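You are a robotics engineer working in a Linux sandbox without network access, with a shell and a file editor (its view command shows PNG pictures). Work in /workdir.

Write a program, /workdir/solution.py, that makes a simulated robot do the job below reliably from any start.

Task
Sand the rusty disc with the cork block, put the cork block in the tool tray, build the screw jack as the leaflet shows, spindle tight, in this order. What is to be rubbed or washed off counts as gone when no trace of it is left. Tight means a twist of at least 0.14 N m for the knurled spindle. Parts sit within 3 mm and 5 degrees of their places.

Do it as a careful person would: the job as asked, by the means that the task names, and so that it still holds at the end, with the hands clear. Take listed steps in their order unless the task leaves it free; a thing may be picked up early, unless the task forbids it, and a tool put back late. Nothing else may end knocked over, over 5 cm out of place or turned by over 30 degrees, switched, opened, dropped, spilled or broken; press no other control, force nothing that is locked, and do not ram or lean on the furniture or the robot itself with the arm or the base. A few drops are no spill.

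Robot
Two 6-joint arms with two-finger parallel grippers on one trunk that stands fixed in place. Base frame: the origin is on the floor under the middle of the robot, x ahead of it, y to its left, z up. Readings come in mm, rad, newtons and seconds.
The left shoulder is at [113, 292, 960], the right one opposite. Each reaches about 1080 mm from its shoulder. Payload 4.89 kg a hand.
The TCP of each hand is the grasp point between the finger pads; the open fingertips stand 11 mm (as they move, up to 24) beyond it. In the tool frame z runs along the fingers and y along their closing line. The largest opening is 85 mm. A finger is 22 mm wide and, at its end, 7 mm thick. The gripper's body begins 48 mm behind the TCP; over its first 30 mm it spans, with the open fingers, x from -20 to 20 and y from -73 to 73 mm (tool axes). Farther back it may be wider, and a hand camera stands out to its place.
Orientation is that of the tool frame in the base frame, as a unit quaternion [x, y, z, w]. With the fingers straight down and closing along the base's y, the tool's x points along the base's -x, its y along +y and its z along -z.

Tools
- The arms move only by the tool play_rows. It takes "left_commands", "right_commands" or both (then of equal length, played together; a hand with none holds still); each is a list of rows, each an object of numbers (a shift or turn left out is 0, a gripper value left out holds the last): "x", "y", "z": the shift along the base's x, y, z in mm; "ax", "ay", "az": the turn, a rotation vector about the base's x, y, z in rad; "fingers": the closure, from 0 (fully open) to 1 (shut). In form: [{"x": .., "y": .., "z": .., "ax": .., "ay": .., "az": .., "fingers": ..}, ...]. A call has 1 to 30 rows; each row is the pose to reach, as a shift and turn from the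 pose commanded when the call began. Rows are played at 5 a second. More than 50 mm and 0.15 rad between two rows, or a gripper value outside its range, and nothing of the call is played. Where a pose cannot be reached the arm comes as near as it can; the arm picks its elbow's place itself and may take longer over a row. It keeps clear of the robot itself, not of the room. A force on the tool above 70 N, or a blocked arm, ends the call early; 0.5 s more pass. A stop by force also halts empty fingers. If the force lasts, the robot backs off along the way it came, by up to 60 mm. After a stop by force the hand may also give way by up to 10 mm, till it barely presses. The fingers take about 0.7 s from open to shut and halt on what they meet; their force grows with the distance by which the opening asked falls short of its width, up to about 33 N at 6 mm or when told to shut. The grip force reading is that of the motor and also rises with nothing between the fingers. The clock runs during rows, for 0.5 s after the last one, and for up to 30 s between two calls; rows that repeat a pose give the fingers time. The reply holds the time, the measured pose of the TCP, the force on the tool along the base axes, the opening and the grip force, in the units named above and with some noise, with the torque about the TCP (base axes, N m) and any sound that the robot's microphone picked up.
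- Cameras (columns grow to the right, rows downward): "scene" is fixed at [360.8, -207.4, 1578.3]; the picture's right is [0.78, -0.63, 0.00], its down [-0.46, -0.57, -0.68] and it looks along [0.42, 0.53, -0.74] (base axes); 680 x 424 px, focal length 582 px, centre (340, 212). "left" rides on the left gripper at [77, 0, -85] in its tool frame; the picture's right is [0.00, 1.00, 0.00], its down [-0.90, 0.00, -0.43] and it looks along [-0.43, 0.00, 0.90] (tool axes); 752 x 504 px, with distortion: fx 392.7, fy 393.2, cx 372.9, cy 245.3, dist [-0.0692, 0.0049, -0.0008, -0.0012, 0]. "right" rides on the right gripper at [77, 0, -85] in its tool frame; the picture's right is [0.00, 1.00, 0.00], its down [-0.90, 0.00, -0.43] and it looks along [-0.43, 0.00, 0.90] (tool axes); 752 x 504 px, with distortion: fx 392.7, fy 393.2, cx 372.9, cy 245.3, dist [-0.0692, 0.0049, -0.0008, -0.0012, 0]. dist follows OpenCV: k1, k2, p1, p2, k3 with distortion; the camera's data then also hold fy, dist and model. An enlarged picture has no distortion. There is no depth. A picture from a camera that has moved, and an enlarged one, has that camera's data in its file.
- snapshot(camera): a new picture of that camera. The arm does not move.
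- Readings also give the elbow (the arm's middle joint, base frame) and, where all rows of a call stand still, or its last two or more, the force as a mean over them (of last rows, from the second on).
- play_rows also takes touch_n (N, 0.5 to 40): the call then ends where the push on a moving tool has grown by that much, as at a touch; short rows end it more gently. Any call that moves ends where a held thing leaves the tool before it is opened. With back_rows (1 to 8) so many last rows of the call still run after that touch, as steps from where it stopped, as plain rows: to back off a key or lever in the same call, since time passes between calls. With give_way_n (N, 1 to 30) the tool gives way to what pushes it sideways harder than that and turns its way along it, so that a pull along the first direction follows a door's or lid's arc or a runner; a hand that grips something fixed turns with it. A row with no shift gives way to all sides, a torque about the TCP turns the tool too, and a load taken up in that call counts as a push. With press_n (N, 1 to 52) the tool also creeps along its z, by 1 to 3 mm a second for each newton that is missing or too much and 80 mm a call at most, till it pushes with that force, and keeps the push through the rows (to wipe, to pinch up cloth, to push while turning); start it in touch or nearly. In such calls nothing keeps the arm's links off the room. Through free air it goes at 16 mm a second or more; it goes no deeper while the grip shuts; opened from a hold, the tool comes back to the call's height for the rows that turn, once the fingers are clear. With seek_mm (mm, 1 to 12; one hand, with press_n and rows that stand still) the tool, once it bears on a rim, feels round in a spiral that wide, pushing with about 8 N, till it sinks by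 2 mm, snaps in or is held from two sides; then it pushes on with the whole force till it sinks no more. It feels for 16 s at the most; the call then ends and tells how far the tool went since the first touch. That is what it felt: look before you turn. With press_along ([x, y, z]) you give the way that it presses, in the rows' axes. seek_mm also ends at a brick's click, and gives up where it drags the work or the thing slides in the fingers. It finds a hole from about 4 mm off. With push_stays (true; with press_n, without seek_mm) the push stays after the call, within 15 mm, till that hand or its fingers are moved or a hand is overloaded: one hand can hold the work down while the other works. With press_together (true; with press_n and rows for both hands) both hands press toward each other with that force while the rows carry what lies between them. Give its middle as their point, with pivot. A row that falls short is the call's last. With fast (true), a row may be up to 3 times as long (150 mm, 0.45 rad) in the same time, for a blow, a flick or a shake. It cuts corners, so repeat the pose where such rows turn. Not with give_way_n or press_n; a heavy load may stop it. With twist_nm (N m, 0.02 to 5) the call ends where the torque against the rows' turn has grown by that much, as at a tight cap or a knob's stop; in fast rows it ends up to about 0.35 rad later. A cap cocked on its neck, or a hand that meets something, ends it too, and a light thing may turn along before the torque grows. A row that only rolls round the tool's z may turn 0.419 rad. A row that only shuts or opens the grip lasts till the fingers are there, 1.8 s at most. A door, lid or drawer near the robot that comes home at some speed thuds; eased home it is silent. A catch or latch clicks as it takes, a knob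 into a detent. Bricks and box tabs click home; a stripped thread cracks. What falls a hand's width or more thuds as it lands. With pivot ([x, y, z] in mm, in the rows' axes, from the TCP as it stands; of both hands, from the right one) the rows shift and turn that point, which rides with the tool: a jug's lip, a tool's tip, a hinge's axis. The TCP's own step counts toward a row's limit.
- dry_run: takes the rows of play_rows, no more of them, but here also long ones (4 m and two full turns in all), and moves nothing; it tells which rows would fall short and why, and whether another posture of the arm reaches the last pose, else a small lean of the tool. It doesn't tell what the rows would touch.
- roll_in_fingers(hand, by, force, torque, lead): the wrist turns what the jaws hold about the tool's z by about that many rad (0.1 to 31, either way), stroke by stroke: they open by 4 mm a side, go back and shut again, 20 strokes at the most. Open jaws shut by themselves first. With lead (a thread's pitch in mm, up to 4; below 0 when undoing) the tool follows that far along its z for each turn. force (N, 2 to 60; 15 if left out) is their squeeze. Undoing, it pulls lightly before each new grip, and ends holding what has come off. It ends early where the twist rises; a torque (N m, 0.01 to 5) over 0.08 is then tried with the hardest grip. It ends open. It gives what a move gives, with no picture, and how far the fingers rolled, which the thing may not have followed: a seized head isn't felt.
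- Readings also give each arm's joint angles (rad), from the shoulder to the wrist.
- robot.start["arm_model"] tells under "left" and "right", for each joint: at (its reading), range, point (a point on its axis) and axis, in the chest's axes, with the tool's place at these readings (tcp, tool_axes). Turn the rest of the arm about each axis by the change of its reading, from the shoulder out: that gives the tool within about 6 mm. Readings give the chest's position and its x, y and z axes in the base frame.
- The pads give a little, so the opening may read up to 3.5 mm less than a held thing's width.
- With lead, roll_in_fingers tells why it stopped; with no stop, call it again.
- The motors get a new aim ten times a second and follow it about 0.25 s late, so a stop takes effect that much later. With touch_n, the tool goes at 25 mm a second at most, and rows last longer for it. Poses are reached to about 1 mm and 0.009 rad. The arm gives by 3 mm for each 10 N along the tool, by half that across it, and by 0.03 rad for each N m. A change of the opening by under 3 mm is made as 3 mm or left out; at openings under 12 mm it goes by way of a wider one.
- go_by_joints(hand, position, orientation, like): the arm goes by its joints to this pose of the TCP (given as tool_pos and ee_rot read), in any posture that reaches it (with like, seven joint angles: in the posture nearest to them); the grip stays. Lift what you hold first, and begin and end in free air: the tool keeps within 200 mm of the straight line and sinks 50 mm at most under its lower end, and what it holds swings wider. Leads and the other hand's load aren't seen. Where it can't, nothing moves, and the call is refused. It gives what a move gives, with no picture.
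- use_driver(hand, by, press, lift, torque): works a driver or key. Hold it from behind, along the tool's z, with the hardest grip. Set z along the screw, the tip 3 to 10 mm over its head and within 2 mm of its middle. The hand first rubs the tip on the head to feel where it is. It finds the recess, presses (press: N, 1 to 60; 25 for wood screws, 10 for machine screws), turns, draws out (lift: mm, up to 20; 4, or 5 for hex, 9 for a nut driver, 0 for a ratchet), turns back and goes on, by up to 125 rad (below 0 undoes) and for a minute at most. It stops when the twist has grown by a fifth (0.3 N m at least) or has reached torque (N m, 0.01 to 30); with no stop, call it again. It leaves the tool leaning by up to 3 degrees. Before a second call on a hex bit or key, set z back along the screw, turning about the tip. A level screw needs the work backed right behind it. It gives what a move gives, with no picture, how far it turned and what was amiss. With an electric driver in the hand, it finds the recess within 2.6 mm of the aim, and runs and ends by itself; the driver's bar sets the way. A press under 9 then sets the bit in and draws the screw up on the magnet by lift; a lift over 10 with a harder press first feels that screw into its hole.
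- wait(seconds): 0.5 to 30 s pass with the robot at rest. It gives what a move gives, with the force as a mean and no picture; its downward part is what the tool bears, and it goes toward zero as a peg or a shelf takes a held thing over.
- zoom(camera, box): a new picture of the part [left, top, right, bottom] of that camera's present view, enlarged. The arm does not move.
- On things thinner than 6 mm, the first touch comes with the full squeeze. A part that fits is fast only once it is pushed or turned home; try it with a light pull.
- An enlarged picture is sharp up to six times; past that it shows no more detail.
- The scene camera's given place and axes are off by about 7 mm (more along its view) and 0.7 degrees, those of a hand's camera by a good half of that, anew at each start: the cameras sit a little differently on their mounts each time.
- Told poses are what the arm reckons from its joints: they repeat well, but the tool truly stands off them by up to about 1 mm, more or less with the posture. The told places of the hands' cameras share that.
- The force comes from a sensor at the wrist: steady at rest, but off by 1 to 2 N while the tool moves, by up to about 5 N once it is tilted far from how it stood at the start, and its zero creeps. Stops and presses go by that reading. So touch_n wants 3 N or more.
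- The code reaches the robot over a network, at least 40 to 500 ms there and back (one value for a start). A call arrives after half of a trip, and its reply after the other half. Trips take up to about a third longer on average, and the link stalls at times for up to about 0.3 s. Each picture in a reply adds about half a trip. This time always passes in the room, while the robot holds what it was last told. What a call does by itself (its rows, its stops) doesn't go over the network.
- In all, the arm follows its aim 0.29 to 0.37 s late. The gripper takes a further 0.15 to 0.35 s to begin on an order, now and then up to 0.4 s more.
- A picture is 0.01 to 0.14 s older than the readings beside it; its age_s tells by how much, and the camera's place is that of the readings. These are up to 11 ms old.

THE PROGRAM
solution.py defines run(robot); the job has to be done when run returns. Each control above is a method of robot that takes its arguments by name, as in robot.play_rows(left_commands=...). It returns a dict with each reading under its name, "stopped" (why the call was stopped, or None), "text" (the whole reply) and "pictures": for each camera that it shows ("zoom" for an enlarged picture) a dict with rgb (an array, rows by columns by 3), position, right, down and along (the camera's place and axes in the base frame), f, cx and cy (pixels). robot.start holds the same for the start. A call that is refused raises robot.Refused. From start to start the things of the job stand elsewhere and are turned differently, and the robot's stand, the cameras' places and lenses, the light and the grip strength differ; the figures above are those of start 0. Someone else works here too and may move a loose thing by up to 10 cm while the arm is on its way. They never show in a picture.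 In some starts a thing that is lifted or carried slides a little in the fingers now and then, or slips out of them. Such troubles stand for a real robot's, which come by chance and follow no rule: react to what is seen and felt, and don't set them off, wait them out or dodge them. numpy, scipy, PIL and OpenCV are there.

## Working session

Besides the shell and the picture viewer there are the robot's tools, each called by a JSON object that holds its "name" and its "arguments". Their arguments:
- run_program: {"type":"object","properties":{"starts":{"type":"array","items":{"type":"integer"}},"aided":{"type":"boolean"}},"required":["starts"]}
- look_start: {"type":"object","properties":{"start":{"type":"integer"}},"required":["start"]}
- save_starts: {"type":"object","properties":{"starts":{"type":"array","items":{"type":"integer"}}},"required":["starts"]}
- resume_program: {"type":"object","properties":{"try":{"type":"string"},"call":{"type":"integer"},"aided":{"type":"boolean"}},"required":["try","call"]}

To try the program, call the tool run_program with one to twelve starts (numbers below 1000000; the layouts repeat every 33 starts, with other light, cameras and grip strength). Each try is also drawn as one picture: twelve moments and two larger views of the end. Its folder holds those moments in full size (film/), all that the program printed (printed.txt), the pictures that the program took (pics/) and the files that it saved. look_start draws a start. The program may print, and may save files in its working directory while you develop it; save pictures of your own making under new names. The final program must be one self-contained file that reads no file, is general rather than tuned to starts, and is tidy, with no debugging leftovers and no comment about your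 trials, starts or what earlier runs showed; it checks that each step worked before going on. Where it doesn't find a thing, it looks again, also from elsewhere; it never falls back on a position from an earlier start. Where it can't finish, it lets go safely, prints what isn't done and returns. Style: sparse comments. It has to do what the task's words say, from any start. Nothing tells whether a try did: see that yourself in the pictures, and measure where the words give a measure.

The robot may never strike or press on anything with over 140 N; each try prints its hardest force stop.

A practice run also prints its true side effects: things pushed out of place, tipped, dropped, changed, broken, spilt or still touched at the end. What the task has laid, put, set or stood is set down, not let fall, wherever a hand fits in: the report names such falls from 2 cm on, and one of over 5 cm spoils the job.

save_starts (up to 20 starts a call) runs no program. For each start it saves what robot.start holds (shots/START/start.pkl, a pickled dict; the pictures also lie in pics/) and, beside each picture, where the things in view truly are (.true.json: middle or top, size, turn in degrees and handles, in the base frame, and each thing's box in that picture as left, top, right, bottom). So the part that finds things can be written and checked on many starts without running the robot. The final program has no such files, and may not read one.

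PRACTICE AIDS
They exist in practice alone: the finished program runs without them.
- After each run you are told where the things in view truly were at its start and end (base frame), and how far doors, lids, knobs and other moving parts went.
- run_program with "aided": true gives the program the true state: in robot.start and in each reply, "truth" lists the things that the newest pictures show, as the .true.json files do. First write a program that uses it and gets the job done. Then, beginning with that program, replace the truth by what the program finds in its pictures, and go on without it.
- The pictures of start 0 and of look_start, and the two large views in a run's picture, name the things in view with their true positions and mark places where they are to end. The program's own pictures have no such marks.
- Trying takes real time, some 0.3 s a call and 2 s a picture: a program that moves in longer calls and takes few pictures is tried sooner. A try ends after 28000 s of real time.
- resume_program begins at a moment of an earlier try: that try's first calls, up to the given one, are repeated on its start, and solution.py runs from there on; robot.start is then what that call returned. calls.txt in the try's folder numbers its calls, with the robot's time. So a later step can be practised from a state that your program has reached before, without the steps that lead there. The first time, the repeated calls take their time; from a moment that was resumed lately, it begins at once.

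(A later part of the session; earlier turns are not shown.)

View /workdir/dev/m.png

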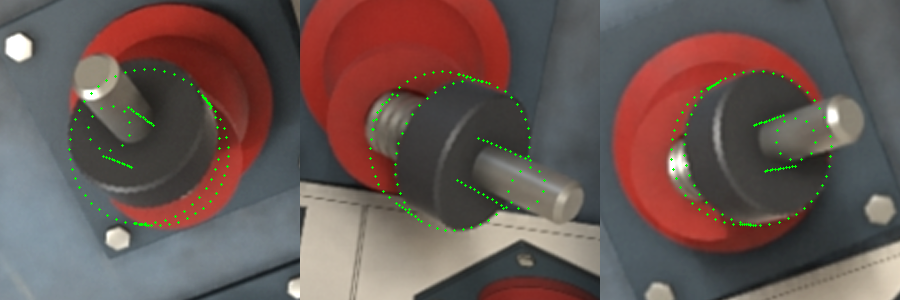

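```bash
cd /workdir && cat dev/mk.sh && dev/mk.sh && wc -l dev/src/*.py solution.py && cat dev/log.py && cat dev/src/h_job.py
```

```text
#!/bin/bash
cd /workdir; cat dev/src/*.py dev/log.py $1 > solution.py; python3 -c "import ast;ast.parse(open('solution.py').read())"
    96 dev/src/a_kin.py
   193 dev/src/b_shapes.py
   113 dev/src/c_arm.py
   153 dev/src/d_view.py
   153 dev/src/e_fit.py
   141 dev/src/f_plan.py
   240 dev/src/g_scene.py
   336 dev/src/h_job.py
  1476 solution.py
  2901 total


def LOG(*a):
    def f(x):
        if isinstance(x, np.ndarray): return np.array2string(x, precision=2, suppress_small=True)
        if isinstance(x, float): return f"{x:.2f}"
        return str(x)
    for name in ("log.txt", "trace.txt"):
        with open(name, "a") as o: print(f"[{NCALL[0]}]", *map(f, a), file=o)
NCALL = [0]
JOBS = []
_run = run
_init = Job.__init__
def _init2(self, robot):
    _init(self, robot); JOBS.append(self)
Job.__init__ = _init2
def _state():
    j = JOBS[0]
    t = lambda x: x and (x.name, x.position, x.axes)
    return dict(things={n: t(x) for n, x in j.things.items()}, room=[t(x) for x in j.room], load=t(j.load), mount=j.mount,
                hand=j.arm.hand, pos=j.arm.position, axes=j.arm.axes, q=j.arm.q, gap=j.arm.gap, width=j.width)
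def run(robot):
    import traceback, builtins, pickle, os, time
    os.makedirs("s", exist_ok=True)
    t0 = time.process_time()
    class P:
        def __getattr__(s, k):
            v = getattr(robot, k)
            if k in ("start", "Refused"): return v
            def g(*a, **kw):
                NCALL[0] += 1
                r = v(*a, **kw)
                h = JOBS[0].arm.hand
                with open("trace.txt", "a") as o:
                    print(f"[{NCALL[0]}]", k, {a: (len(b) if a.endswith("commands") else b) for a, b in kw.items()}, f"cpu {time.process_time()-t0:.0f}",
                          *[r.get(x) for x in ("t", h + "_tool_pos", h + "_contact_force", h + "_ft_torque", h + "_finger_gap", "sound") if x in r],
                          [l for l in r["text"].split("\n") if l.startswith(("stopped", "sound", "heard", "felt", "note"))] or "", file=o)
                if r.get("pictures") and k in ("snapshot", "zoom"):
                    p = dict(next(iter(r["pictures"].values()))); rgb = np.asarray(p.pop("rgb"), np.uint8)
                    cv2.imwrite(f"s/{NCALL[0]:03d}.png", rgb[..., ::-1])
                    pickle.dump((p, _state()), open(f"s/{NCALL[0]:03d}.pkl", "wb"))
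                return r
            return g
    global print
    def print(*a, **k):
        if "file" not in k: LOG("PRINT", *a)
        builtins.print(*a, **k)
    try: _run(P())
    except Exception:
        LOG(traceback.format_exc()); builtins.print(traceback.format_exc()[-500:])
    LOG("cpu", time.process_time() - t0)


STROKE = (18.0, 6.0)
TWIST = 0.25


class Job(Scene):
    def __init__(self, robot):
        super().__init__(robot)
        self.sanded = self.tight = False
        self.snags, self.mishaps = [], 0

    def planner(self, name=None):
        return Planner(self.arm, self.obstacles(name), self.snags)

    def go_near(self, position, axes, gap=None):
        self.travel(self.arm.kinematics.joints(position, axes), gap)

    def recheck_load(self, view):
        """Notes where the thing has slid by more than the camera errs; rounded edges make it seem farther off."""
        expected, axes = self.held(), self.arm.axes
        ray = unit(expected.position - view.eye)
        score, thing = fit_in_hand(expected.at(expected.position + 1.5 * ray), view, axes)
        shift = thing.position - 1.5 * ray - expected.position
        errors = [abs(shift @ ray) / 4.5, np.linalg.norm(np.cross(shift, ray)) / 1.6,
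                  np.linalg.norm(turn_between(expected.axes, thing.axes)) / 0.08]
        LOG("inhand", expected.name, score, np.array(errors), shift @ axes, np.degrees(turn_between(expected.axes, thing.axes) @ axes)[1])
        if score > 0.35 and max(errors) > 1:
            likely, doubt = np.diag([1.5, 1.5, 5.0]) ** 2, 0.2 * np.eye(3) + 4 * np.outer(ray, ray)
            shift = likely @ np.linalg.solve(likely + doubt, shift)
            self.load = Thing(thing.name, self.load.position + shift @ axes, axes.T @ thing.axes)

    def pick(self, name, errands, holds=HOLDS):
        """Takes a thing so that it can be brought to one goal of each errand; False where no hold serves."""
        for attempt in range(4):
            plan = self.planner(name).choose(self.things[name], holds[name], [errand() for errand in errands])
            if plan is None:
                return False
            hold, pose, gap = plan
            position, axes = hand_for(hold.load, pose)
            self.go_near(position - STANDOFF * axes[:, 2], axes, gap)
            view = self.snapshot()
            watched = [n for n in LOOSE if n == name or (attempt == 0 and n in self.things and not self.on_jack(n))]
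            moved = [n for n in watched if not self.update(n, view)]
            for other in moved:
                self.find(other, self.things[other].position)
            if not moved:
                break
        else:
            raise Trouble(f"the {name} is not where it was seen")
        thing = self.things[name]
        pose = min(alike(thing), key=lambda p: np.linalg.norm(turn_between(pose.axes, p.axes)))
        position, axes = hand_for(hold.load, pose)
        LOG("pick", name, "cost", hold.cost, "gap", gap, "z", axes[:, 2], "at", thing.position, thing.axis)
        self.missing[name] = thing.position
        self.snags.append((position, axes))
        self.check(self.arm.line(position - 45 * axes[:, 2], axes))
        self.check(self.arm.line(position - 8 * axes[:, 2], axes, step=5, touch_n=6))
        self.check(self.arm.line(position, axes, step=3, rest=1, touch_n=6))
        self.arm.settle(position, axes)
        self.arm.grip(0)
        if abs(self.arm.gap - hold.width + 1) > 3.5:
            self.arm.grip(gap)
            raise Trouble(f"the fingers did not close on the {name}")
        del self.things[name], self.missing[name], self.snags[-1]
        self.mishaps = 0
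        self.width, self.load = hold.width, hold.load.at(hold.load.position + (position - self.arm.position) @ axes * [1, 0, 1])
        self.check(self.arm.line(position + 40 * UP, axes, step=10, rest=1))
        self.recheck_load(self.snapshot())
        return True

    def lower(self, errand, carrier=None):
        """Brings the held thing down on one of the errand's goals until it touches, and gives that pose."""
        for _ in range(4):
            _, goal = self.planner().way_to_put(self.load, self.width, errand(), self.arm.q)
            if goal is None:
                raise Misheld(f"the {self.load.name} cannot be brought there as it is held")
            position, axes = hand_for(self.load, goal.pose)
            self.go_near(position + (goal.entry + 28) * UP, axes)
            view = self.snapshot()
            self.recheck_load(view)
            if carrier and not self.update(carrier, view, 3.0 if carrier == "tray" else 0.5):
                if carrier == "tray":
                    self.find(carrier, self.things[carrier].position)
                    continue
            goal = min(errand(), key=lambda g: np.linalg.norm(g.pose.position - goal.pose.position)
                       + 100 * np.linalg.norm(turn_between(g.pose.axes, goal.pose.axes)))
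            LOG("lower", self.load.name, "shift", hand_for(self.load, goal.pose)[0] - position, "z", axes[:, 2])
            if np.linalg.norm(turn_between(axes, hand_for(self.load, goal.pose)[1])) < 0.06:
                break
        position, axes = hand_for(self.load, goal.pose)
        above = position + (goal.entry + 5) * UP
        if not self.arm.line(above, axes, step=5, rest=1, touch_n=6):
            self.arm.settle(above, axes)
            self.arm.line(position - 8 * UP, axes, step=1.5, touch_n=5)
        self.check()
        LOG("touch", self.arm.position - position, self.arm.force)
        return goal.pose

    def release(self):
        thing, self.load = self.held(), None
        self.things[thing.name], self.missing[thing.name] = thing, thing.position
        self.arm.grip(min(self.width + 12, OPEN))
        self.check(self.arm.line(self.arm.position - 50 * self.arm.axes[:, 2], step=10))
        del self.missing[thing.name]
        self.confirm(thing)

    def free_places(self, name):
        """Goals on the open table, from where the thing is easy to take again."""
        room, others, planner, sites, goals = self.room[0], self.others(name), self.planner(name), [], []
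        near = self.things[name].position if name in self.things else self.held().position
        for point in room.place(lattice(50, 280, 25) + [-85, 100, 0]):
            space = min(other.distance(point + np.outer([5, 20, 40], UP)).min() for other in others)
            if space > 40:
                sites.append((np.linalg.norm(point - near) / 400 + max(70 - space, 0) / 15, point))
        for height, axes, cost, holds in LAYS[name]:
            options = (Goal(Thing(name, point + height * UP, spin), cost=cost + more)
                       for more, point in sorted(sites, key=lambda site: site[0]) for spin in spins(12, axes=axes))
            goals += islice((goal for goal in options if any(
                way[0] < 1.2 for hold in holds for way in planner.ways_to_take(goal.pose, hold))), 80)
        return goals

    def set_down(self):
        name = self.load.name
        places = self.free_places(name)
        self.lower(lambda: places)
        self.release()

    def shift(self, name):
        """Moves a thing to a free place."""
        places = self.free_places(name)
        if not self.pick(name, [lambda: places], SHIFTS):
            return False
        self.set_down()
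        return True

    def take(self, name, errands):
        """Takes a thing for the errands, after moving it or its neighbours where there is too little room."""
        if self.load is not None and self.load.name != name:
            self.set_down()
        for _ in range(4):
            if self.load is not None or self.pick(name, errands):
                return
            if not any(self.shift(other) for other in self.in_the_way(name, errands)):
                break
        raise Trouble(f"there is no way to take the {name}")

    def in_the_way(self, name, errands):
        for other in ("spindle", "saddle", "ring", "block"):
            if other != name and other in self.things and not self.on_jack(other) and not (other == "block" and self.sanded):
                planner = Planner(self.arm, [thing for thing in self.obstacles(name) if thing.name != other])
                if planner.choose(self.things[name], HOLDS[name], [errand() for errand in errands]):
                    yield other
        yield name

    def sanding_places(self):
        disc = self.things["disc"]
        sway = [(x, y, 0) for x, y in corners(STROKE[0] + 2, STROKE[1] + 2)]
        return [Goal(Thing("block", disc.position + 19.5 * UP, axes), sway=sway) for axes in spins(24, axes=disc.axes)]

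    def tray_places(self):
        tray, goals = self.things["tray"], []
        for x, y, angle in product((0, -8, 8, -16, 16, -26, 26), (0, -7, 7, -14, 14), (0, 0.22, -0.22, 0.45, -0.45, 1.57)):
            feet = np.array([(*corner, 0) for corner in corners(40, 24)]) @ turn_z(angle).T + [x, y, 0]
            margin = ([59.8, 44.8] - abs(feet[:, :2])).min()
            goals += [Goal(Thing("block", tray.place([x, y, 20]), axes), cost=max(16 - margin, 0) / 10)
                      for axes in spins(2, axes=tray.axes @ turn_z(angle)) if margin > 4]
        return goals

    def warmth_of_disc(self, q):
        self.travel(q)
        view, disc = self.snapshot(), self.things["disc"]
        points = disc.place(spots(np.arange(2, 23, 2.5), 3.5))
        return sample(view.warmth(1.5), view.project(points))

    def rub(self, rounds):
        goal = self.lower(self.sanding_places)
        position, axes = hand_for(self.load, goal)
        if abs(self.arm.position[2] - position[2]) > 5:
            raise Trouble("the block did not come to rest on the disc")
        phases = np.arange(1, 31) * 2 * np.pi / 30
        offsets = np.column_stack([STROKE[0] * np.sin(5 * phases), STROKE[1] * np.sin(phases), 0 * phases])
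        for _ in range(rounds):
            middle = np.r_[position[:2], self.arm.position[2]]
            self.check(self.arm.play([(middle + goal.axes @ offset, axes) for offset in offsets],
                                     press_n=12, press_along=[0, 0, -1]))
        self.check(self.arm.line(position + 35 * UP, axes, step=10))

    def sand(self):
        if self.sanded:
            return
        self.take("block", [self.sanding_places, self.tray_places])
        q = self.arm.viewpoint(self.things["disc"].position, 230, None, 0.15, -0.36, self.obstacles(), self.load)
        before = None
        for rounds in (3, 2, 2, 2, 3, 3, 3):
            self.rub(rounds)
            warmth = self.warmth_of_disc(q)
            LOG("rust", np.percentile(warmth, [5, 50, 95, 100]), before is not None and np.percentile(before - warmth, [5, 50, 95, 100]))
            if before is not None and np.median(warmth) < 0.3 and np.percentile(before - warmth, 95) < 0.03:
                self.sanded = True
                return
            before = warmth
        raise Misheld("the rust does not come off")

    def stowed(self):
        if "block" not in self.things:
            return False
        block = self.things["block"]
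        feet = self.things["tray"].local(block.place([(x, y, -16) for x, y in corners(40, 24)]))
        LOG("stowed?", feet.mean(axis=0), abs(feet - 4 * UP).max(axis=0))
        return (abs(feet - 4 * UP) < [62, 47, 4]).all()

    def stow(self):
        if not self.stowed():
            self.take("block", [self.tray_places])
            self.lower(self.tray_places, "tray")
            self.release()
            if not self.stowed():
                raise Trouble("the block does not lie in the tray")

    def stands(self, name):
        return self.on_jack(name) and self.things[name].axis[2] > 0.99

    def seated(self, name):
        if not self.stands(name):
            return False
        thing = self.things[name]
        offset = thing.position - self.seat(name).position
        aside, high = (1.4, 1.0) if name == "disc" else (1.8, 2.5)
        LOG("seated?", name, offset, np.degrees(np.arccos(min(1,thing.axis[2]))))
        return np.hypot(*offset[:2]) < aside and abs(offset[2]) < high and thing.axis[2] > 0.997

    def insert(self, name):
        carrier, _, entry = SEATS[name]

        def places():
            seat = self.seat(name)
            return [Goal(pose, entry) for pose in alike(seat.at(seat.position + LET_GO.get(name, 0) * UP))]

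        self.take(name, [places])
        goal = self.lower(places, carrier)
        if name != "disc" and self.held().position[2] - goal.position[2] > 2.6:
            self.arm.play([(self.arm.position, self.arm.axes)] * 4, press_n=9, seek_mm=3, press_along=[0, 0, -1])
            self.check()
            LOG("seek", self.held().position - goal.position, self.arm.force)
            self.recheck_load(self.snapshot())
        if self.held().position[2] - goal.position[2] > 3.2 or abs(self.held().axis[2]) < 0.99:
            raise Trouble(f"the {name} did not go into its place")
        self.release()

    def screw(self):
        if self.tight:
            return
        if not self.stands("spindle"):
            self.insert("spindle")
        if not self.stands("spindle"):
            raise Trouble("the spindle does not stand in the body")
        spindle, seat = self.things["spindle"], self.seat("spindle")
        hold = next(top_holds("spindle", 40, -5))
        ways = self.planner("spindle").ways_to_take(seat.at(np.r_[seat.position[:2], spindle.position[2]]), hold)
        _, _, pose, gap = min(ways, key=lambda way: way[0])
        position, axes = hand_for(hold.load, pose)
        self.go_near(position + 50 * UP, axes, gap)
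        self.check(self.arm.line(position, axes, step=5, rest=1, touch_n=6))
        self.arm.settle(position, axes)
        for _ in range(3):
            reply = self.arm.note(self.robot.roll_in_fingers(hand=self.arm.hand, by=31, lead=4, torque=TWIST))
            LOG("roll", reply["stopped"], reply.get("fingers rolled"), self.arm.position - position)
            if reply["stopped"]:
                break
        self.check(self.arm.line(self.arm.position + 55 * UP, step=10))
        self.confirm(spindle.at(np.r_[seat.position[:2], spindle.position[2] + self.arm.position[2] - 55 - position[2]]))
        self.tight = "torque asked" in (reply["stopped"] or "") and self.seated("spindle")
        if not self.tight:
            raise Trouble("the spindle is not home and tight")

    def stack(self, name):
        if not self.seated(name):
            self.insert(name)
            if not self.seated(name):
                raise Trouble(f"the {name} does not sit in its place")

    def review(self):
        for name in ("tray", "block", "disc"):
            self.confirm(self.things[name])
        self.stow()
        self.stack("disc")

    def back_off(self):
        """Rises clear of whatever the hand is at."""
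        way = UP if self.load is not None else -self.arm.axes[:, 2]
        if self.load is None and self.arm.gap < 10:
            self.arm.grip(20)
        if self.room and clearance(self.arm.spheres(self.arm.q, self.arm.gap, self.load), self.obstacles()) < 25:
            self.arm.line(self.arm.position + 45 * way, step=10)

    def attempt(self, step):
        for _ in range(8):
            try:
                self.check()
                for name, near in list(self.missing.items()):
                    self.find(name, near)
                if self.load is not None and self.mishaps > 1:
                    self.set_down()
                step()
                return True
            except (Trouble, self.robot.Refused) as trouble:
                print("Trying again:", trouble)
                self.mishaps += 2 if isinstance(trouble, Misheld) else 1
                self.back_off()
        return False

    def withdraw(self):
        if self.load is not None:
            self.missing = {}
            self.attempt(lambda: self.load is None or self.set_down())
        if self.room and self.load is None:
            self.missing = {}
            self.attempt(lambda: self.look(self.room[0].place([-60, 0, 15]), 400))


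def run(robot):
    job = Job(robot)
    steps = [("find the things", job.survey),
             ("sand the disc", job.sand),
             ("put the block in the tray", job.stow),
             ("screw the spindle in tight", job.screw),
             ("put the ring on the spindle", lambda: job.stack("ring")),
             ("put the saddle on the spindle", lambda: job.stack("saddle")),
             ("lay the disc in the saddle", lambda: job.stack("disc")),
             ("check the result", job.review)]
    while steps and job.attempt(steps[0][1]):
        LOG("done", steps[0][0])
        steps.pop(0)
    job.withdraw()
    print("Not done: " + "; ".join(title for title, _ in steps) if steps else "The job is done.")
```

```bash
cd /workdir && cat dev/src/g_scene.py
```

```text
LOOSE = ("tray", "block", "saddle", "ring", "disc", "spindle")
AREA = lattice(196, 432, 4) + [-36, 92, 0]
OVERVIEW = [(-90, 230, 15), (-90, 30, 15), (-90, -170, 15)]

# For each part: what carries it, the height of its origin over that one's, and how deep it goes in or over.
SEATS = {"spindle": ("body", 84.0, 7.0), "ring": ("body", 97.5, 28.0), "saddle": ("body", 117.0, 17.0),
         "disc": ("saddle", 13.1, 3.0)}

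# How far above its seat a part is let go: the spindle on the thread's start, the disc with the fingers on the rim.
LET_GO = {"spindle": 15.7, "disc": 3.2}

# The likeness from which a match is believed.
CREDIBLE = {"rack": 0.6, "tray": 0.65, "block": 0.65, "disc": 0.6, "ring": 0.6, "saddle": 0.6, "spindle": 0.42}


def leeway(name):
    """How far a first guess may be off; the rack and the tray always stand flat on the table."""
    return (5, 5, 0.2, 1e-4, 1e-4, 0.3) if name in ("rack", "tray") else (5, 5, 3, 0.15, 0.15, 0.3)


def squared_up(thing, slight=0.08):
    """The pose with a slight tilt taken out, and with a round thing's y axis level."""
    up = thing.axes[2]
    if abs(up).max() > np.cos(slight) and (thing.name == "block" or abs(up).argmax() == 2):
        return thing.at(axes=thing.axes @ turn(unit(np.cross(up.round(), up) + 1e-12) * np.arccos(min(abs(up).max(), 1))))
    if thing.name == "block":
        return thing
    return thing.at(axes=lying(heading(thing.axis), np.arcsin(up[2])))


class Scene:
    """What is known of the bench, and the looking that keeps it up to date."""

    def __init__(self, robot):
        self.robot = robot
        self.arms = [Arm(robot, hand) for hand in ("left", "right")]
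        self.mount, self.room, self.things = np.zeros(6), [], {}
        self.load, self.width, self.missing = None, 0.0, {}

    def others(self, name=None):
        return [thing for thing in self.things.values() if thing.name != name]

    def obstacles(self, name=None):
        return self.room + self.others(name)

    def held(self):
        return Thing(self.load.name, self.arm.position + self.arm.axes @ self.load.position,
                     self.arm.axes @ self.load.axes, self.load.shape)

    def check(self, stopped=None):
        if self.load is not None and self.arm.gap < self.width - 5:
            name, self.missing[self.load.name], self.load = self.load.name, self.held().position, None
            raise Trouble(f"the {name} slipped out of the fingers")
        if stopped:
            raise Trouble("a move was stopped: " + stopped[:120])

    def travel(self, q, gap=None):
        path = None if q is None else self.arm.route(q, self.obstacles(), gap or self.arm.gap, self.load)
        if path is None:
            raise Trouble("there is no free way for the arm")
        self.check(self.arm.follow(path, gap))

    def snapshot(self):
        return View(self.robot.snapshot(camera=self.arm.hand)["pictures"][self.arm.hand], self.arm.gap, self.mount)

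    def look(self, target, distance, spin=None, slant=0.0, row=-0.19):
        row = row if self.load is None else -0.42
        viewpoints = (self.arm.viewpoint(target, distance + more, spin, slant, row, self.obstacles(), self.load)
                      for more in (0, 40, 100))
        self.travel(next((q for q in viewpoints if q is not None), None), OPEN if self.load is None else None)
        view = self.snapshot()
        if self.load is not None:
            view.hide(self.held())
        return view

    def recalibrate(self, views):
        self.mount = calibrate(views)
        for view in views:
            view.set_mount(self.mount)
        return views

    def take_arm(self, target):
        """Works with the arm nearest to the target from now on, and parks the other."""
        self.arm, idle = sorted(self.arms, key=lambda arm: np.linalg.norm(target - arm.kinematics.base))
        park = idle.kinematics.joints(idle.kinematics.base + [405, 110 * idle.kinematics.side, 170], tool_axes(0))
        self.check(idle.follow(idle.route(park, [], OPEN)))

    def find_body(self, aim):
        self.take_arm(aim)
        views = self.recalibrate([self.look(aim, *stand) for stand in
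                                  ((480, -1.3, 0.15), (560, 0, 0.75), (420, 0, 0), (480, 1.3, 0.15))])
        grid = aim + lattice(360, 360, 8)
        stances = [(grid + UP * z, spins(4, np.pi / 2)) for z in range(-120, 121, 15)]
        score, body = scan("body", views, stances, spread=(10, 10, 20, 0.001, 0.001, 0.3), reach=9)
        return (body, views) if score > 0.55 else (None, views)

    def survey(self):
        scene = View(self.robot.start["pictures"]["scene"])
        sight = scene.frame[:, 2]
        aim = scene.eye + sight * (self.robot.start["chest position"][2] - 200 - scene.eye[2]) / sight[2]
        aim[:2] *= min(1.0, 850 / np.hypot(*aim[:2]))
        for angle in (0, -0.35, 0.35, -0.7, 0.7):
            body, views = self.find_body(turn_z(angle) @ aim)
            if body and min(self.arms, key=lambda a: np.linalg.norm(body.position - a.kinematics.base)) is not self.arm:
                body, views = self.find_body(body.position)
            if body:
                break
        else:
            raise Trouble("the jack's body is not to be seen")
        score, holder = scan("holder", views, [(body.position + lattice(240, 240, 4), RESTS["holder"][0][1])], [body])
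        if score < 0.4:
            raise Trouble("the disc's holder is not to be seen")
        body = body.at(axes=max(spins(4, axes=body.axes), key=lambda a: (body.position - holder.position) @ a[:, 1]))
        self.room = [Thing("room", body.position, body.axes, ROOM),
                     *[Thing("leaflet", body.place([45, y, 0]), body.axes @ LEAFLET_AXES, LEAFLET) for y in (-100, 100)]]
        self.things = {"body": body, "holder": holder}
        overview = [self.look(body.place(point), 380) for point in OVERVIEW]
        close = [self.look(body.place([-10, -45, 35]), 215, spin, slant)
                 for spin, slant in ((-1.6, 0.2), (0, 0.75), (0, 0), (1.6, 0.2), (2.9, 0.2))]
        views = self.recalibrate(overview + close + views)
        for thing in (body, holder):
            stances = [(thing.position + lattice(12, 12, 3) + UP * z, [thing.axes]) for z in range(-15, 16, 3)]
            score, thing = scan(thing.name, views[:8], stances, self.others(thing.name), spread=(3, 3, 3, 1e-4, 1e-4, 0.1))
            LOG(thing.name, score, thing.position, self.mount)
            if score < 0.6:
                raise Trouble(f"the {thing.name} cannot be made out")
            self.things[thing.name] = thing
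        body, holder = self.things["body"], self.things["holder"]
        score, leaflet = find_leaflet(views, body)
        LOG("leaflet", score, body.local(leaflet.position))
        self.room = [self.room[0].at(body.position, body.axes), *([leaflet] if score > 0.4 else self.room[1:])]
        self.things["disc"] = Thing("disc", holder.place([0, 0, 23.5]), holder.axes)
        for name in ("rack", "tray", "block", "saddle", "ring", "spindle"):
            self.find(name, first=views[:3])
        LOG("found", *[f"{n} {t.position.round(1)}" for n, t in self.things.items()])

    def stances(self, name, points, tumbled=True):
        """Where a thing may rest over these points: on the table, on something flat, or on the jack."""
        ground = np.column_stack([points[:, :2], np.full(len(points), self.room[0].position[2])])
        floors, others = np.zeros(len(points)), self.others(name)
        for height, other in product((4, 20, 28, 35), others if name in HOLDS else []):
            floors[other.distance(ground + (height - 1) * UP) < 0] = height
        stances = []
        for height, turns in RESTS[name][:None if tumbled else 1]:
            positions = ground + np.outer(floors + height, UP)
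            room = np.min([other.distance(positions) for other in [*others, *self.room[1:2]]], axis=0)
            stances.append((positions[room > min(height / 2, 10) - 3], turns))
        if name in SEATS and SEATS[name][0] in self.things:
            stances.append((self.seat(name).position + np.outer(np.arange(0, 32, 3), UP), spins(1)))
        if name == "spindle":
            stances += [(self.things["body"].place(76 * UP) + np.outer(np.arange(21, 34, 3), axes[:, 2]), [axes])
                        for rise in (1.1, 1.33) for axes in spins(16, axes=lying(0, rise))]
        return stances

    def seat(self, name):
        carrier, height, _ = SEATS[name]
        return Thing(name, self.things[carrier].place(height * UP), self.things["body"].axes)

    def on_jack(self, name):
        if name not in self.things:
            return False
        offset = self.things["body"].local(self.things[name].position)
        return np.hypot(*offset[:2]) < 20 and offset[2] > 70

    def sweeps(self, near, views):
        if views:
            yield views
        if near is not None:
            yield [self.look(np.r_[near[:2], self.room[0].position[2] + 15], 330, row=-0.1)]
        if not views:
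            yield [self.look(self.room[0].place(point), 380) for point in OVERVIEW]
        for x, slant, spin in ((-170, 0.45, 0), (-30, 0.1, None)):
            for y in (-230, -70, 90, 250, 400):
                yield [self.look(self.room[0].place([x, y, 15]), 270, spin, slant, row=-0.1)]

    def find(self, name, near=None, first=()):
        self.things.pop(name, None)
        self.missing[name] = near
        for views in self.sweeps(near, first):
            stances = self.stances(name, self.room[0].place(AREA), views is not first)
            score, thing = scan(name, views, stances, self.others(), spread=leeway(name))
            LOG("find", name, score, thing and thing.position, thing and thing.axes[2])
            if score > CREDIBLE[name] + 0.07 and len(views) > 1:
                self.note(thing, views)
            elif score < CREDIBLE[name] / 2 or not self.examine(thing):
                continue
            del self.missing[name]
            return
        raise Trouble(f"the {name} is not to be seen")

    def note(self, thing, views):
        """Notes a thing's pose, as lying flat where that suits the views about as well."""
        others, flat = self.others(thing.name), squared_up(thing, 0.26)
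        on_saddle = thing.name == "disc" and self.on_jack("saddle")
        if on_saddle and np.linalg.norm(thing.position - self.seat("disc").position) < 5:
            flat = self.seat("disc")
        if abs(flat.axes[2]).max() > 0.9999:
            flat = fit(flat, views, others, (*leeway(thing.name)[:3], 1e-4, 1e-4, 0.1), reach=2)
            if likeness(flat, views, others) > likeness(thing, views, others) - 0.05:
                thing = flat
        self.things[thing.name] = squared_up(thing)
        if on_saddle and self.on_jack("disc"):
            spread = (1.5, 1.5, 1.5, 1e-4, 1e-4, 0.1)
            self.things["saddle"] = fit(self.things["saddle"], views, self.others("saddle"), spread, reach=2)

    def examine(self, thing):
        """Looks closely from two sides, and notes the thing if it is about where it is expected."""
        name, others = thing.name, self.others(thing.name)
        self.things[name] = thing
        spin = wrap(heading(-self.arm.axes[:, 0]) - heading(thing.position - self.arm.kinematics.base))
        views = [self.look(thing.position, 200, s, 0.4, row=-0.05) for s in (spin, spin - np.copysign(1.8, spin))]
        del self.things[name]
        found = fit(thing, views, others, leeway(name))
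        rival = scan(name, views, self.stances(name, thing.position + lattice(21, 21, 3)), others, spread=leeway(name))
        score, found = max((likeness(found, views, others), found), rival, key=lambda result: result[0])
        LOG("examine", name, score, found.position, found.position - thing.position, found.axes[2])
        if score > CREDIBLE[name]:
            self.note(found, views)
        return score > CREDIBLE[name]

    def confirm(self, thing):
        if not self.examine(thing):
            self.find(thing.name, thing.position)

    def update(self, name, view, play=3.0):
        """Corrects a thing's pose from one view; False where the view shows that it is no longer there."""
        thing, others = self.things[name], self.others(name) + ([self.held()] if self.load else [])
        if len(visible_outline(view, thing, others)[0]) < 0.3 * len(thing.shape.edges):
            return True
        tilt = 1e-4 if abs(thing.axes[2]).max() > 0.9999 and name != "spindle" else 0.03
        found = fit(thing, [view], others, (play, play, 0.05, tilt, tilt, play / 40), reach=play + 1)
        score = likeness(found, [view], others)
        LOG("update", name, score, found.position - thing.position)
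        if score < CREDIBLE.get(name, 0.6) - 0.12:
            return False
        self.things[name] = squared_up(found)
        return True
```

```bash
cd /workdir && cat dev/src/a_kin.py dev/src/b_shapes.py dev/src/c_arm.py
```

```text
from functools import cached_property, lru_cache
from itertools import combinations, islice, product

import cv2
import numpy as np
from scipy.optimize import least_squares
from scipy.spatial.transform import Rotation

UP = np.array([0.0, 0.0, 1.0])
DOWN = np.diag([-1.0, 1.0, -1.0])


def unit(v):
    return v / np.linalg.norm(v, axis=-1, keepdims=True)


def turn(vector):
    return Rotation.from_rotvec(np.array(vector, float)).as_matrix()


def turn_z(angle):
    return turn(UP * angle)


def turn_between(a, b):
    return Rotation.from_matrix(b @ a.T).as_rotvec()


def heading(v):
    return np.arctan2(v[1], v[0])


def level(angle):
    return np.array([np.cos(angle), np.sin(angle), 0.0])


def wrap(angle):
    return (angle + np.pi) % (2 * np.pi) - np.pi


class Kinematics:
    """Closed-form kinematics of one arm, for the posture in which it starts."""

    def __init__(self, model, chest):
        points = np.array(model["point"])[[0, 1, 3, 4, 5, 6]] + chest
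        across = np.array(model["axis"][1])
        self.base = points[0]
        self.offset = (points[4] - points[0]) @ across
        self.side = np.sign(self.offset)
        flat = points - np.outer(points @ across, across)
        _, self.upper, self.fore, _, _ = np.linalg.norm(np.diff(flat, axis=0), axis=1)
        wrist_axis = np.array(model["axis"][5])
        self.wrist = abs((points[5] - points[4]) @ wrist_axis)
        self.tool = np.linalg.norm(np.cross(model["tcp"] + chest - points[4], wrist_axis))
        self.limits = np.array(model["range"])[[0, 1, 3, 4, 5, 6]]

    def joints(self, position, axes, spare=0.0):
        """Joint angles for a tool pose, or None where it is out of reach."""
        along = axes[:, 2]
        centre = position - self.tool * along - self.base
        radius = np.hypot(*centre[:2])
        if radius < 250:
            return None
        swing = heading(centre) - np.arcsin(self.offset / radius)
        ahead, across = level(swing), level(swing + np.pi / 2)
        link = unit(np.cross(along, across))
        out, up = (centre - self.wrist * link) @ ahead, (centre - self.wrist * link)[2]
        bend = (out ** 2 + up ** 2 - self.upper ** 2 - self.fore ** 2) / (2 * self.upper * self.fore)
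        if abs(bend) > 1:
            return None
        elbow = np.arccos(bend)
        shoulder = np.arctan2(out, up) - np.arctan2(self.fore * np.sin(elbow), self.upper + self.fore * bend)
        pitch = shoulder + elbow + wrap(np.pi / 2 - np.arctan2(link @ ahead, link[2]))
        roll = np.arctan2(link @ axes[:, 1], -link @ axes[:, 0])
        q = np.array([self.side * swing, shoulder, elbow, pitch,
                      np.arccos(self.side * across @ along), self.side * roll])
        inside = (q >= self.limits[:, 0] + spare) & (q <= self.limits[:, 1] - spare)
        return q if inside.all() else None

    def chain(self, q):
        """Elbow, forearm end, the two wrist centres, and the tool's position and axes."""
        swing = self.side * q[0]
        ahead, across = level(swing), level(swing + np.pi / 2)
        upper, fore, link = (np.sin(a) * ahead + np.cos(a) * UP
                             for a in (q[1], q[1] + q[2], q[1] + q[2] - q[3] + np.pi / 2))
        elbow = self.base + self.upper * upper
        forearm_end = elbow + self.fore * fore
        first = forearm_end + self.offset * across
        second = first + self.wrist * link
        along = self.side * np.cos(q[4]) * across + np.sin(q[4]) * np.cross(across, link)
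        x = turn(along * self.side * q[5]) @ -link
        return (elbow, forearm_end, first, second, second + self.tool * along,
                np.column_stack([x, np.cross(along, x), along]))

    def pose(self, q):
        return self.chain(q)[4:]


def circle(radius, z, x=0.0, y=0.0):
    angles = np.linspace(0, 2 * np.pi, int(np.clip(2.4 * radius, 10, 56)), endpoint=False)
    cos, sin = np.cos(angles), np.sin(angles)
    return np.column_stack([x + radius * cos, y + radius * sin, z + 0 * cos, -sin, cos, 0 * cos])


def segment(a, b, pitch=4.0):
    a, b = np.array(a, float), np.array(b, float)
    count = max(2, int(np.linalg.norm(b - a) / pitch))
    points = np.linspace(a, b, 2 * count + 1)[1::2]
    return np.hstack([points, np.tile(unit(b - a), (count, 1))])


def rectangle(half_x, half_y, z, corner=2.0):
    x, y = half_x - corner, half_y - corner
    return np.vstack([[*segment([-x, s * half_y, z], [x, s * half_y, z]),
                       *segment([s * half_x, -y, z], [s * half_x, y, z])] for s in (-1, 1)])


def corners(half_x, half_y):
    return [(a * half_x, b * half_y) for a in (-1, 1) for b in (-1, 1)]


def spots(radii, z):
    return np.vstack([circle(radius, z)[:, :3] for radius in radii])


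def lattice(half_x, half_y, pitch):
    x, y = np.meshgrid(np.arange(-half_x, half_x + 0.1, pitch), np.arange(-half_y, half_y + 0.1, pitch))
    return np.column_stack([x.ravel(), y.ravel(), 0 * x.ravel()])


def patch(half_x, half_y, z):
    return np.array([[x, y, z] for x in np.linspace(-half_x, half_x, 7) for y in np.linspace(-half_y, half_y, 5)])


class Shape:
    """A thing's solids, the edges that show in pictures and sample points of its colour, in its own frame.

    Boxes are (x, y, z0, z1, half_x, half_y) and drums (x, y, z0, z1, radius); flanks are the drums
    (z0, z1, radius) about the z axis whose outlines show. Faces are (colour, points) that count where
    they are seen; twin is a turn that leaves the outline much the same.
    """

    def __init__(self, boxes=(), drums=(), edges=(), flanks=(), colour=None, skin=None, faces=(), twin=None):
        solids = [(*box, 0.0) for box in boxes] + [(*drum[:4], 0.0, 0.0, drum[4]) for drum in drums]
        x, y, z0, z1, half_x, half_y, self.radii = np.array(solids, float).T
        self.centres = np.column_stack([x, y, (z0 + z1) / 2])
        self.halves = np.column_stack([half_x, half_y, (z1 - z0) / 2])
        self.extent = np.max(np.linalg.norm(abs(self.centres) + self.halves, axis=1) + self.radii)
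        self.edges = np.vstack([np.zeros((0, 6)), *edges])
        self.flanks, self.colour, self.skin, self.faces, self.twin = flanks, colour, skin, faces, twin

    def distance(self, points):
        d = abs(points[:, None] - self.centres) - self.halves
        flat = np.hypot(np.maximum(d[..., 0], 0), np.maximum(d[..., 1], 0))
        flat += np.minimum(np.maximum(d[..., 0], d[..., 1]), 0) - self.radii
        outside = np.hypot(np.maximum(flat, 0), np.maximum(d[..., 2], 0))
        return (outside + np.minimum(np.maximum(flat, d[..., 2]), 0)).min(axis=1)

    def halo(self, axes):
        """Offsets to level points just beside the shape when it is turned to these axes."""
        points = lattice(self.extent + 8, self.extent + 8, self.extent / 12) + UP * (self.skin @ axes[2]).mean()
        gaps = np.min([self.distance((points + UP * z) @ axes) for z in (-20, -10, 0, 10)], axis=0)
        points = points[(gaps > 4) & (gaps < 10)]
        return points[::len(points) // 30 + 1]

    def outline(self, eye):
        lines = [self.edges]
        for z0, z1, radius in self.flanks:
            spread = np.arccos(min(radius / max(np.hypot(*eye[:2]), 1e-6), 1.0))
            if spread > 0.5:
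                for foot in (radius * level(heading(eye) + s * spread) for s in (-1, 1)):
                    lines.append(segment(foot + z0 * UP, foot + z1 * UP, 2.0))
        return np.vstack(lines)


# The fixtures and the tray have their origin at table level; the spindle's z runs from thread to pin.
SHAPES = {
    "body": Shape(
        boxes=[(0, 0, 0, 5, 55, 55)],
        drums=[(0, 0, 5, 14, 40), (0, 0, 14, 18, 34), (0, 0, 18, 32, 28), (0, 0, 32, 47, 25), (0, 0, 47, 61, 22),
               (0, 0, 61, 76, 23), *[(x, y, 5, 10, 5.5) for x, y in corners(45, 45)]],
        edges=[circle(23, 76), circle(10.2, 75.6), circle(40, 14.2), circle(40, 6), rectangle(54.8, 54.8, 5.4),
               *[circle(5.3, 10, x, y) for x, y in corners(45, 45)]],
        colour="red", skin=np.vstack([spots([14, 20], 76), spots([37], 16)])),
    "holder": Shape(
        boxes=[(0, 0, 0, 5, 45, 45)],
        drums=[(0, 0, 5, 20, 22), *[(x, y, 5, 24, 4.3) for x, y in corners(20.3, 20.3)],
               *[(x, y, 5, 10, 5.5) for x, y in corners(35, 35)]],
        edges=[rectangle(45, 45, 5.4), circle(24.7, 26.8), *[circle(5.3, 10, x, y) for x, y in corners(35, 35)]],
        colour="wood", skin=spots([8, 20], 27)),
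    "rack": Shape(
        boxes=[(0, 0, 0, 28, 80, 30), (0, 0, 0, 3, 15, 51)],
        drums=[(-40, 0, 28, 39, 5), (0, 42, 3, 6, 4.5), (0, -42, 3, 6, 4.5)],
        edges=[rectangle(80, 30, 27.6), rectangle(80, 30, 0.5), circle(11.6, 28, 55), circle(5.1, 38.7, -40)],
        colour="wood", skin=patch(74, 25, 28), twin=turn_z(np.pi)),
    "tray": Shape(
        boxes=[(0, 0, 0, 4, 62.5, 47.5), *[(s * 61, 0, 0, 14, 1.5, 47.5) for s in (-1, 1)],
               *[(0, s * 46, 0, 14, 62.5, 1.5) for s in (-1, 1)]],
        edges=[rectangle(62.4, 47.4, 13.6, 12), rectangle(59.8, 44.8, 13.6, 12)],
        colour="yellow", skin=patch(54, 39, 5)),
    "block": Shape(
        boxes=[(0, 0, -16, 16, 40, 24)],
        edges=[rectangle(39.6, 23.4, 14.6, 3), rectangle(39.8, 23.9, -15.5, 3),
               *[segment([x, y, -12], [x, y, 12]) for x, y in corners(39.3, 23.3)]],
        colour="brown", skin=np.vstack([patch(35, 19, 11)[::2], patch(35, 19, -11)[1::2]]),
        faces=[("wood", patch(35, 19, 16)), ("brick", patch(35, 19, -16))], twin=turn([np.pi, 0, 0])),
    "disc": Shape(
        drums=[(0, 0, -3.5, 3.5, 25)], edges=[circle(24.7, 3.3), circle(24.7, -3.1)],
        colour="metal", skin=spots([6, 13, 21], 3.5)),
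    "ring": Shape(
        drums=[(0, 0, -5.5, 5.5, 16)], flanks=[(-4.5, 4.5, 16)],
        edges=[circle(15.8, 4.8), circle(15.8, -4.8), circle(6.7, 5), circle(6.7, -5)],
        colour="yellow", skin=spots([9.5, 13], 5.5)),
    "saddle": Shape(
        drums=[(0, 0, 3.5, 14, 29), (0, 0, -14, 3.5, 14)], flanks=[(4, 13, 29), (-14, 3, 14)],
        edges=[circle(29, 13.6), circle(25.9, 13.6), circle(29, 4), circle(14, -14)],
        colour="red", skin=spots([8, 17, 26], 14)),
    "spindle": Shape(
        drums=[(0, 0, -8, 8, 20), (0, 0, -31, -8, 10), (0, 0, 8, 36, 6)],
        flanks=[(-8, 8, 19.8), (-30, -9, 9.8), (9, 34, 6)],
        edges=[circle(19.8, -8), circle(19.8, 8), circle(9.5, -30.8), circle(4.8, 36)],
        colour="steel", skin=np.vstack([spots([15], -4)[::4], spots([15], 4)[2::4], spots([6], -16)[::3],
                                        spots([6], -26)[::3], np.outer(range(12, 34, 3), UP)])),
}

# Room to leave free around the job, in a frame at the foot of the jack with x toward the leaflet:
# the table, the wall, the furniture beyond the table's right end and the bench to the left.
ROOM = Shape(boxes=[(0, 0, -200, 0, 2000, 2000), (780, 0, 0, 2000, 500, 2000),
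                    (200, -865, 0, 230, 390, 500), (200, -895, 0, 200, 440, 500), (300, -950, 0, 700, 280, 480),
                    (-700, 820, 0, 90, 490, 500), (-390, 450, 0, 190, 130, 200)])

# The leaflet leans back from its lower edge; its x runs up the sheet.
LEAFLET = Shape(boxes=[(153, 0, -200, 5, 158, 220)])
LEAFLET_AXES = turn([0, 0.53 - np.pi / 2, 0])


class Thing:
    def __init__(self, name, position, axes, shape=None):
        self.name, self.position, self.axes = name, np.array(position, float), axes
        self.shape = shape or SHAPES[name]

    def at(self, position=None, axes=None):
        return Thing(self.name, self.position if position is None else position,
                     self.axes if axes is None else axes, self.shape)

    def place(self, points):
        return self.position + np.asarray(points, float) @ self.axes.T

    def local(self, points):
        return (points - self.position) @ self.axes

    def distance(self, points):
        return self.shape.distance(self.local(points))

    @property
    def axis(self):
        return self.axes[:, 2]


def fingertip(gap):
    """How far the fingertips stand beyond the TCP."""
    return np.sqrt(57 ** 2 - (gap / 2 - 6.3) ** 2) - 33


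@lru_cache
def hand_spheres(gap):
    """The hand as spheres (x, y, z, radius) in the tool frame."""
    tip, half = fingertip(gap), gap / 2
    finger = [(x, half + y, tip - 0.5, 0.5) for x in (-10, 0, 10) for y in (0.5, 6.5)]
    finger += [(x, half + 3.5, tip - z, 3.5) for x in (-7.5, 0, 7.5) for z in np.arange(4, 38, 6)]
    finger += [(x, half + 9, tip - z, 4) for x in (-4, 4) for z in np.arange(10, 42, 6)]
    for x in (-1, 1):
        finger += [(8 * x, half + y, tip - z, 9) for y, z in ((8, 47), (17, 50), (26, 53))]
        finger += list(np.linspace((12 * x, half + 6, tip - 48, 9), (12 * x, 13, -80, 9), 5))
        finger += list(np.linspace((7 * x, half + 26, tip - 53, 10), (7 * x, 61, -82, 10), 5))
    finger += [(0, 10, -70, 22), (0, 22, -85, 23), (-40, 8, -98, 20), (-40, 8, -110, 20)]
    rest = [(31 * np.cos(a), 31 * np.sin(a), -106, 11) for a in np.arange(0, 6.2, 0.52)]
    rest += [(81, 0, -101, 25), (55, 0, -114, 12), (0, 0, -135, 44), (0, 0, -170, 48), (0, 0, -205, 50)]
    return np.vstack([finger, np.array(finger) * [1, -1, 1, 1], rest])


def clearance(spheres, things):
    least = np.inf
    for thing in things:
        near = spheres[np.linalg.norm(spheres[:, :3] - thing.position, axis=1)
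                       < thing.shape.extent + spheres[:, 3] + 30]
        if len(near):
            least = min(least, (thing.distance(near[:, :3]) - near[:, 3]).min())
    return min(least, 30.0)


CAMERA = np.array([77.0, 0.0, -85.0])
CAMERA_TILT = 0.445
CAMERA_AXES = turn([0, -CAMERA_TILT, 0]) @ turn_z(np.pi / 2)
OPEN = 85.0
JOINTS = [0, 1, 3, 4, 5, 6]


class Trouble(Exception):
    """A step did not work and may be tried again."""


class Misheld(Trouble):
    """The thing in the hand has to be set down and taken anew."""


def tool_axes(yaw, lean=0.0, toward=0.0):
    """Fingers down with the camera looking along yaw, then tipped so that they point toward a heading."""
    return turn(-lean * level(toward + np.pi / 2)) @ turn_z(yaw) @ DOWN


class Arm:
    def __init__(self, robot, hand):
        self.robot, self.hand = robot, hand
        self.kinematics = Kinematics(robot.start["arm_model"][hand], np.array(robot.start["chest position"]))
        self.note(robot.start)

    def note(self, reply):
        self.position = np.array(reply[self.hand + "_tool_pos"])
        self.axes = Rotation.from_quat(reply[self.hand + "_ee_rot"]).as_matrix()
        self.q = np.array(reply[self.hand + "_joint angles"])[JOINTS]
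        self.gap = reply[self.hand + "_finger_gap"]
        self.force = np.array(reply[self.hand + "_contact_force"])
        return reply

    def play(self, poses, gap=None, **options):
        rows = []
        for position, axes in poses:
            values = [*(position - self.position), *turn_between(self.axes, axes)]
            rows.append(dict(zip(("x", "y", "z", "ax", "ay", "az"), map(float, values))))
            if gap is not None:
                rows[-1]["fingers"] = float(np.clip(1 - gap / OPEN, 0, 1))
        return self.note(self.robot.play_rows(**{self.hand + "_commands": rows}, **options))["stopped"]

    def line(self, position, axes=None, step=30.0, rest=0, **options):
        axes = self.axes if axes is None else axes
        shift, rotation = position - self.position, turn_between(self.axes, axes)
        count = min(int(max(np.linalg.norm(shift) / step, np.linalg.norm(rotation) / 0.1)) + 1, 30 - rest)
        parts = np.r_[np.arange(1, count + 1) / count, np.ones(rest)]
        return self.play([(self.position + t * shift, turn(t * rotation) @ self.axes) for t in parts], **options)

    def settle(self, position, axes):
        for _ in range(3):
            if np.linalg.norm(position - self.position) < 0.2 and np.linalg.norm(turn_between(self.axes, axes)) < 0.003:
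                break
            self.line(position, axes, step=10, rest=1)

    def grip(self, gap):
        self.play([(self.position, self.axes)] * 4, gap)

    def viewpoint(self, target, distance, spin, slant, row, things, load=None):
        """Joint angles from which the camera looks at a target, about as far turned and slanted as asked."""
        outward, options = heading(target - self.kinematics.base), []
        for yaw, lean, off_row in product(np.radians(range(-165, 166, 30)), np.radians(range(-15, 46, 15)), (0, 0.1)):
            axes = tool_axes(outward + yaw, lean, outward)
            sight = axes @ CAMERA_AXES @ [0, np.sin(row - off_row), np.cos(row - off_row)]
            q = self.kinematics.joints(target - distance * sight - axes @ CAMERA, axes, 0.1)
            if q is not None:
                cost = abs(np.arccos(-sight[2]) - slant) + off_row + 0.05 * abs(q - self.q).max()
                options.append((cost + (0 if spin is None else abs(yaw - spin)), q))
        for _, q in sorted(options, key=lambda option: option[0]):
            if clearance(self.spheres(q, self.gap, load), things) > 20:
                return q
        return None

    def follow(self, path, gap=None):
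        """Goes along a finely sampled path of joint angles."""
        fine = [self.kinematics.pose(q) for q in path]
        poses, last = [], (self.position, self.axes)
        for pose, ahead in zip(fine, fine[1:]):
            if np.linalg.norm(ahead[0] - last[0]) > 42 or np.linalg.norm(turn_between(last[1], ahead[1])) > 0.135:
                poses.append(pose)
                last = pose
        poses += [fine[-1]] * 2
        for part in np.array_split(np.arange(len(poses)), (len(poses) - 1) // 22 + 1):
            stopped = self.play([poses[i] for i in part], gap)
            if stopped:
                return stopped

    def spheres(self, q, gap, load=None):
        """The arm as spheres in the base frame; load is a held thing, placed in the tool frame."""
        elbow, forearm_end, first, second, position, axes = self.kinematics.chain(q)
        hand = hand_spheres(round(gap))
        if load is not None:
            hand = np.vstack([hand, np.pad(load.place(load.shape.edges[:, :3]), ((0, 0), (0, 1)))])
        links = [(*p, 70) for p in (*np.linspace(elbow, forearm_end, 7), first, second)]
        return np.vstack([np.column_stack([position + hand[:, :3] @ axes.T, hand[:, 3]]), links])

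    def route(self, goal, things, gap, load=None):
        """The lowest arc of joint angles to the goal that keeps clear of things, or None."""
        ends = [clearance(self.spheres(q, gap, load), things) for q in (self.q, goal)]
        for rise in (0.0, 0.04, 0.08, 0.13, 0.2, 0.3):
            lift = np.array([0, -rise, 0, -rise, 0, 0])
            marks = np.array([self.q, self.q + lift, goal + lift, goal])
            lengths = abs(np.diff(marks, axis=0)) @ [900, 900, 600, 340, 240, 100] + 1e-6
            along = np.r_[0, np.cumsum(lengths)]
            stations = np.linspace(0, along[-1], int(along[-1] / 3) + 2)
            path = np.column_stack([np.interp(stations, along, joint) for joint in marks.T])
            wanted = np.minimum(np.minimum(ends[0] - 1 + stations / 8, ends[1] - 1 + stations[::-1] / 8), 14)
            if all(clearance(self.spheres(q, gap, load), things) >= need for q, need in zip(path[::4], wanted[::4])):
                return path
        return None
```

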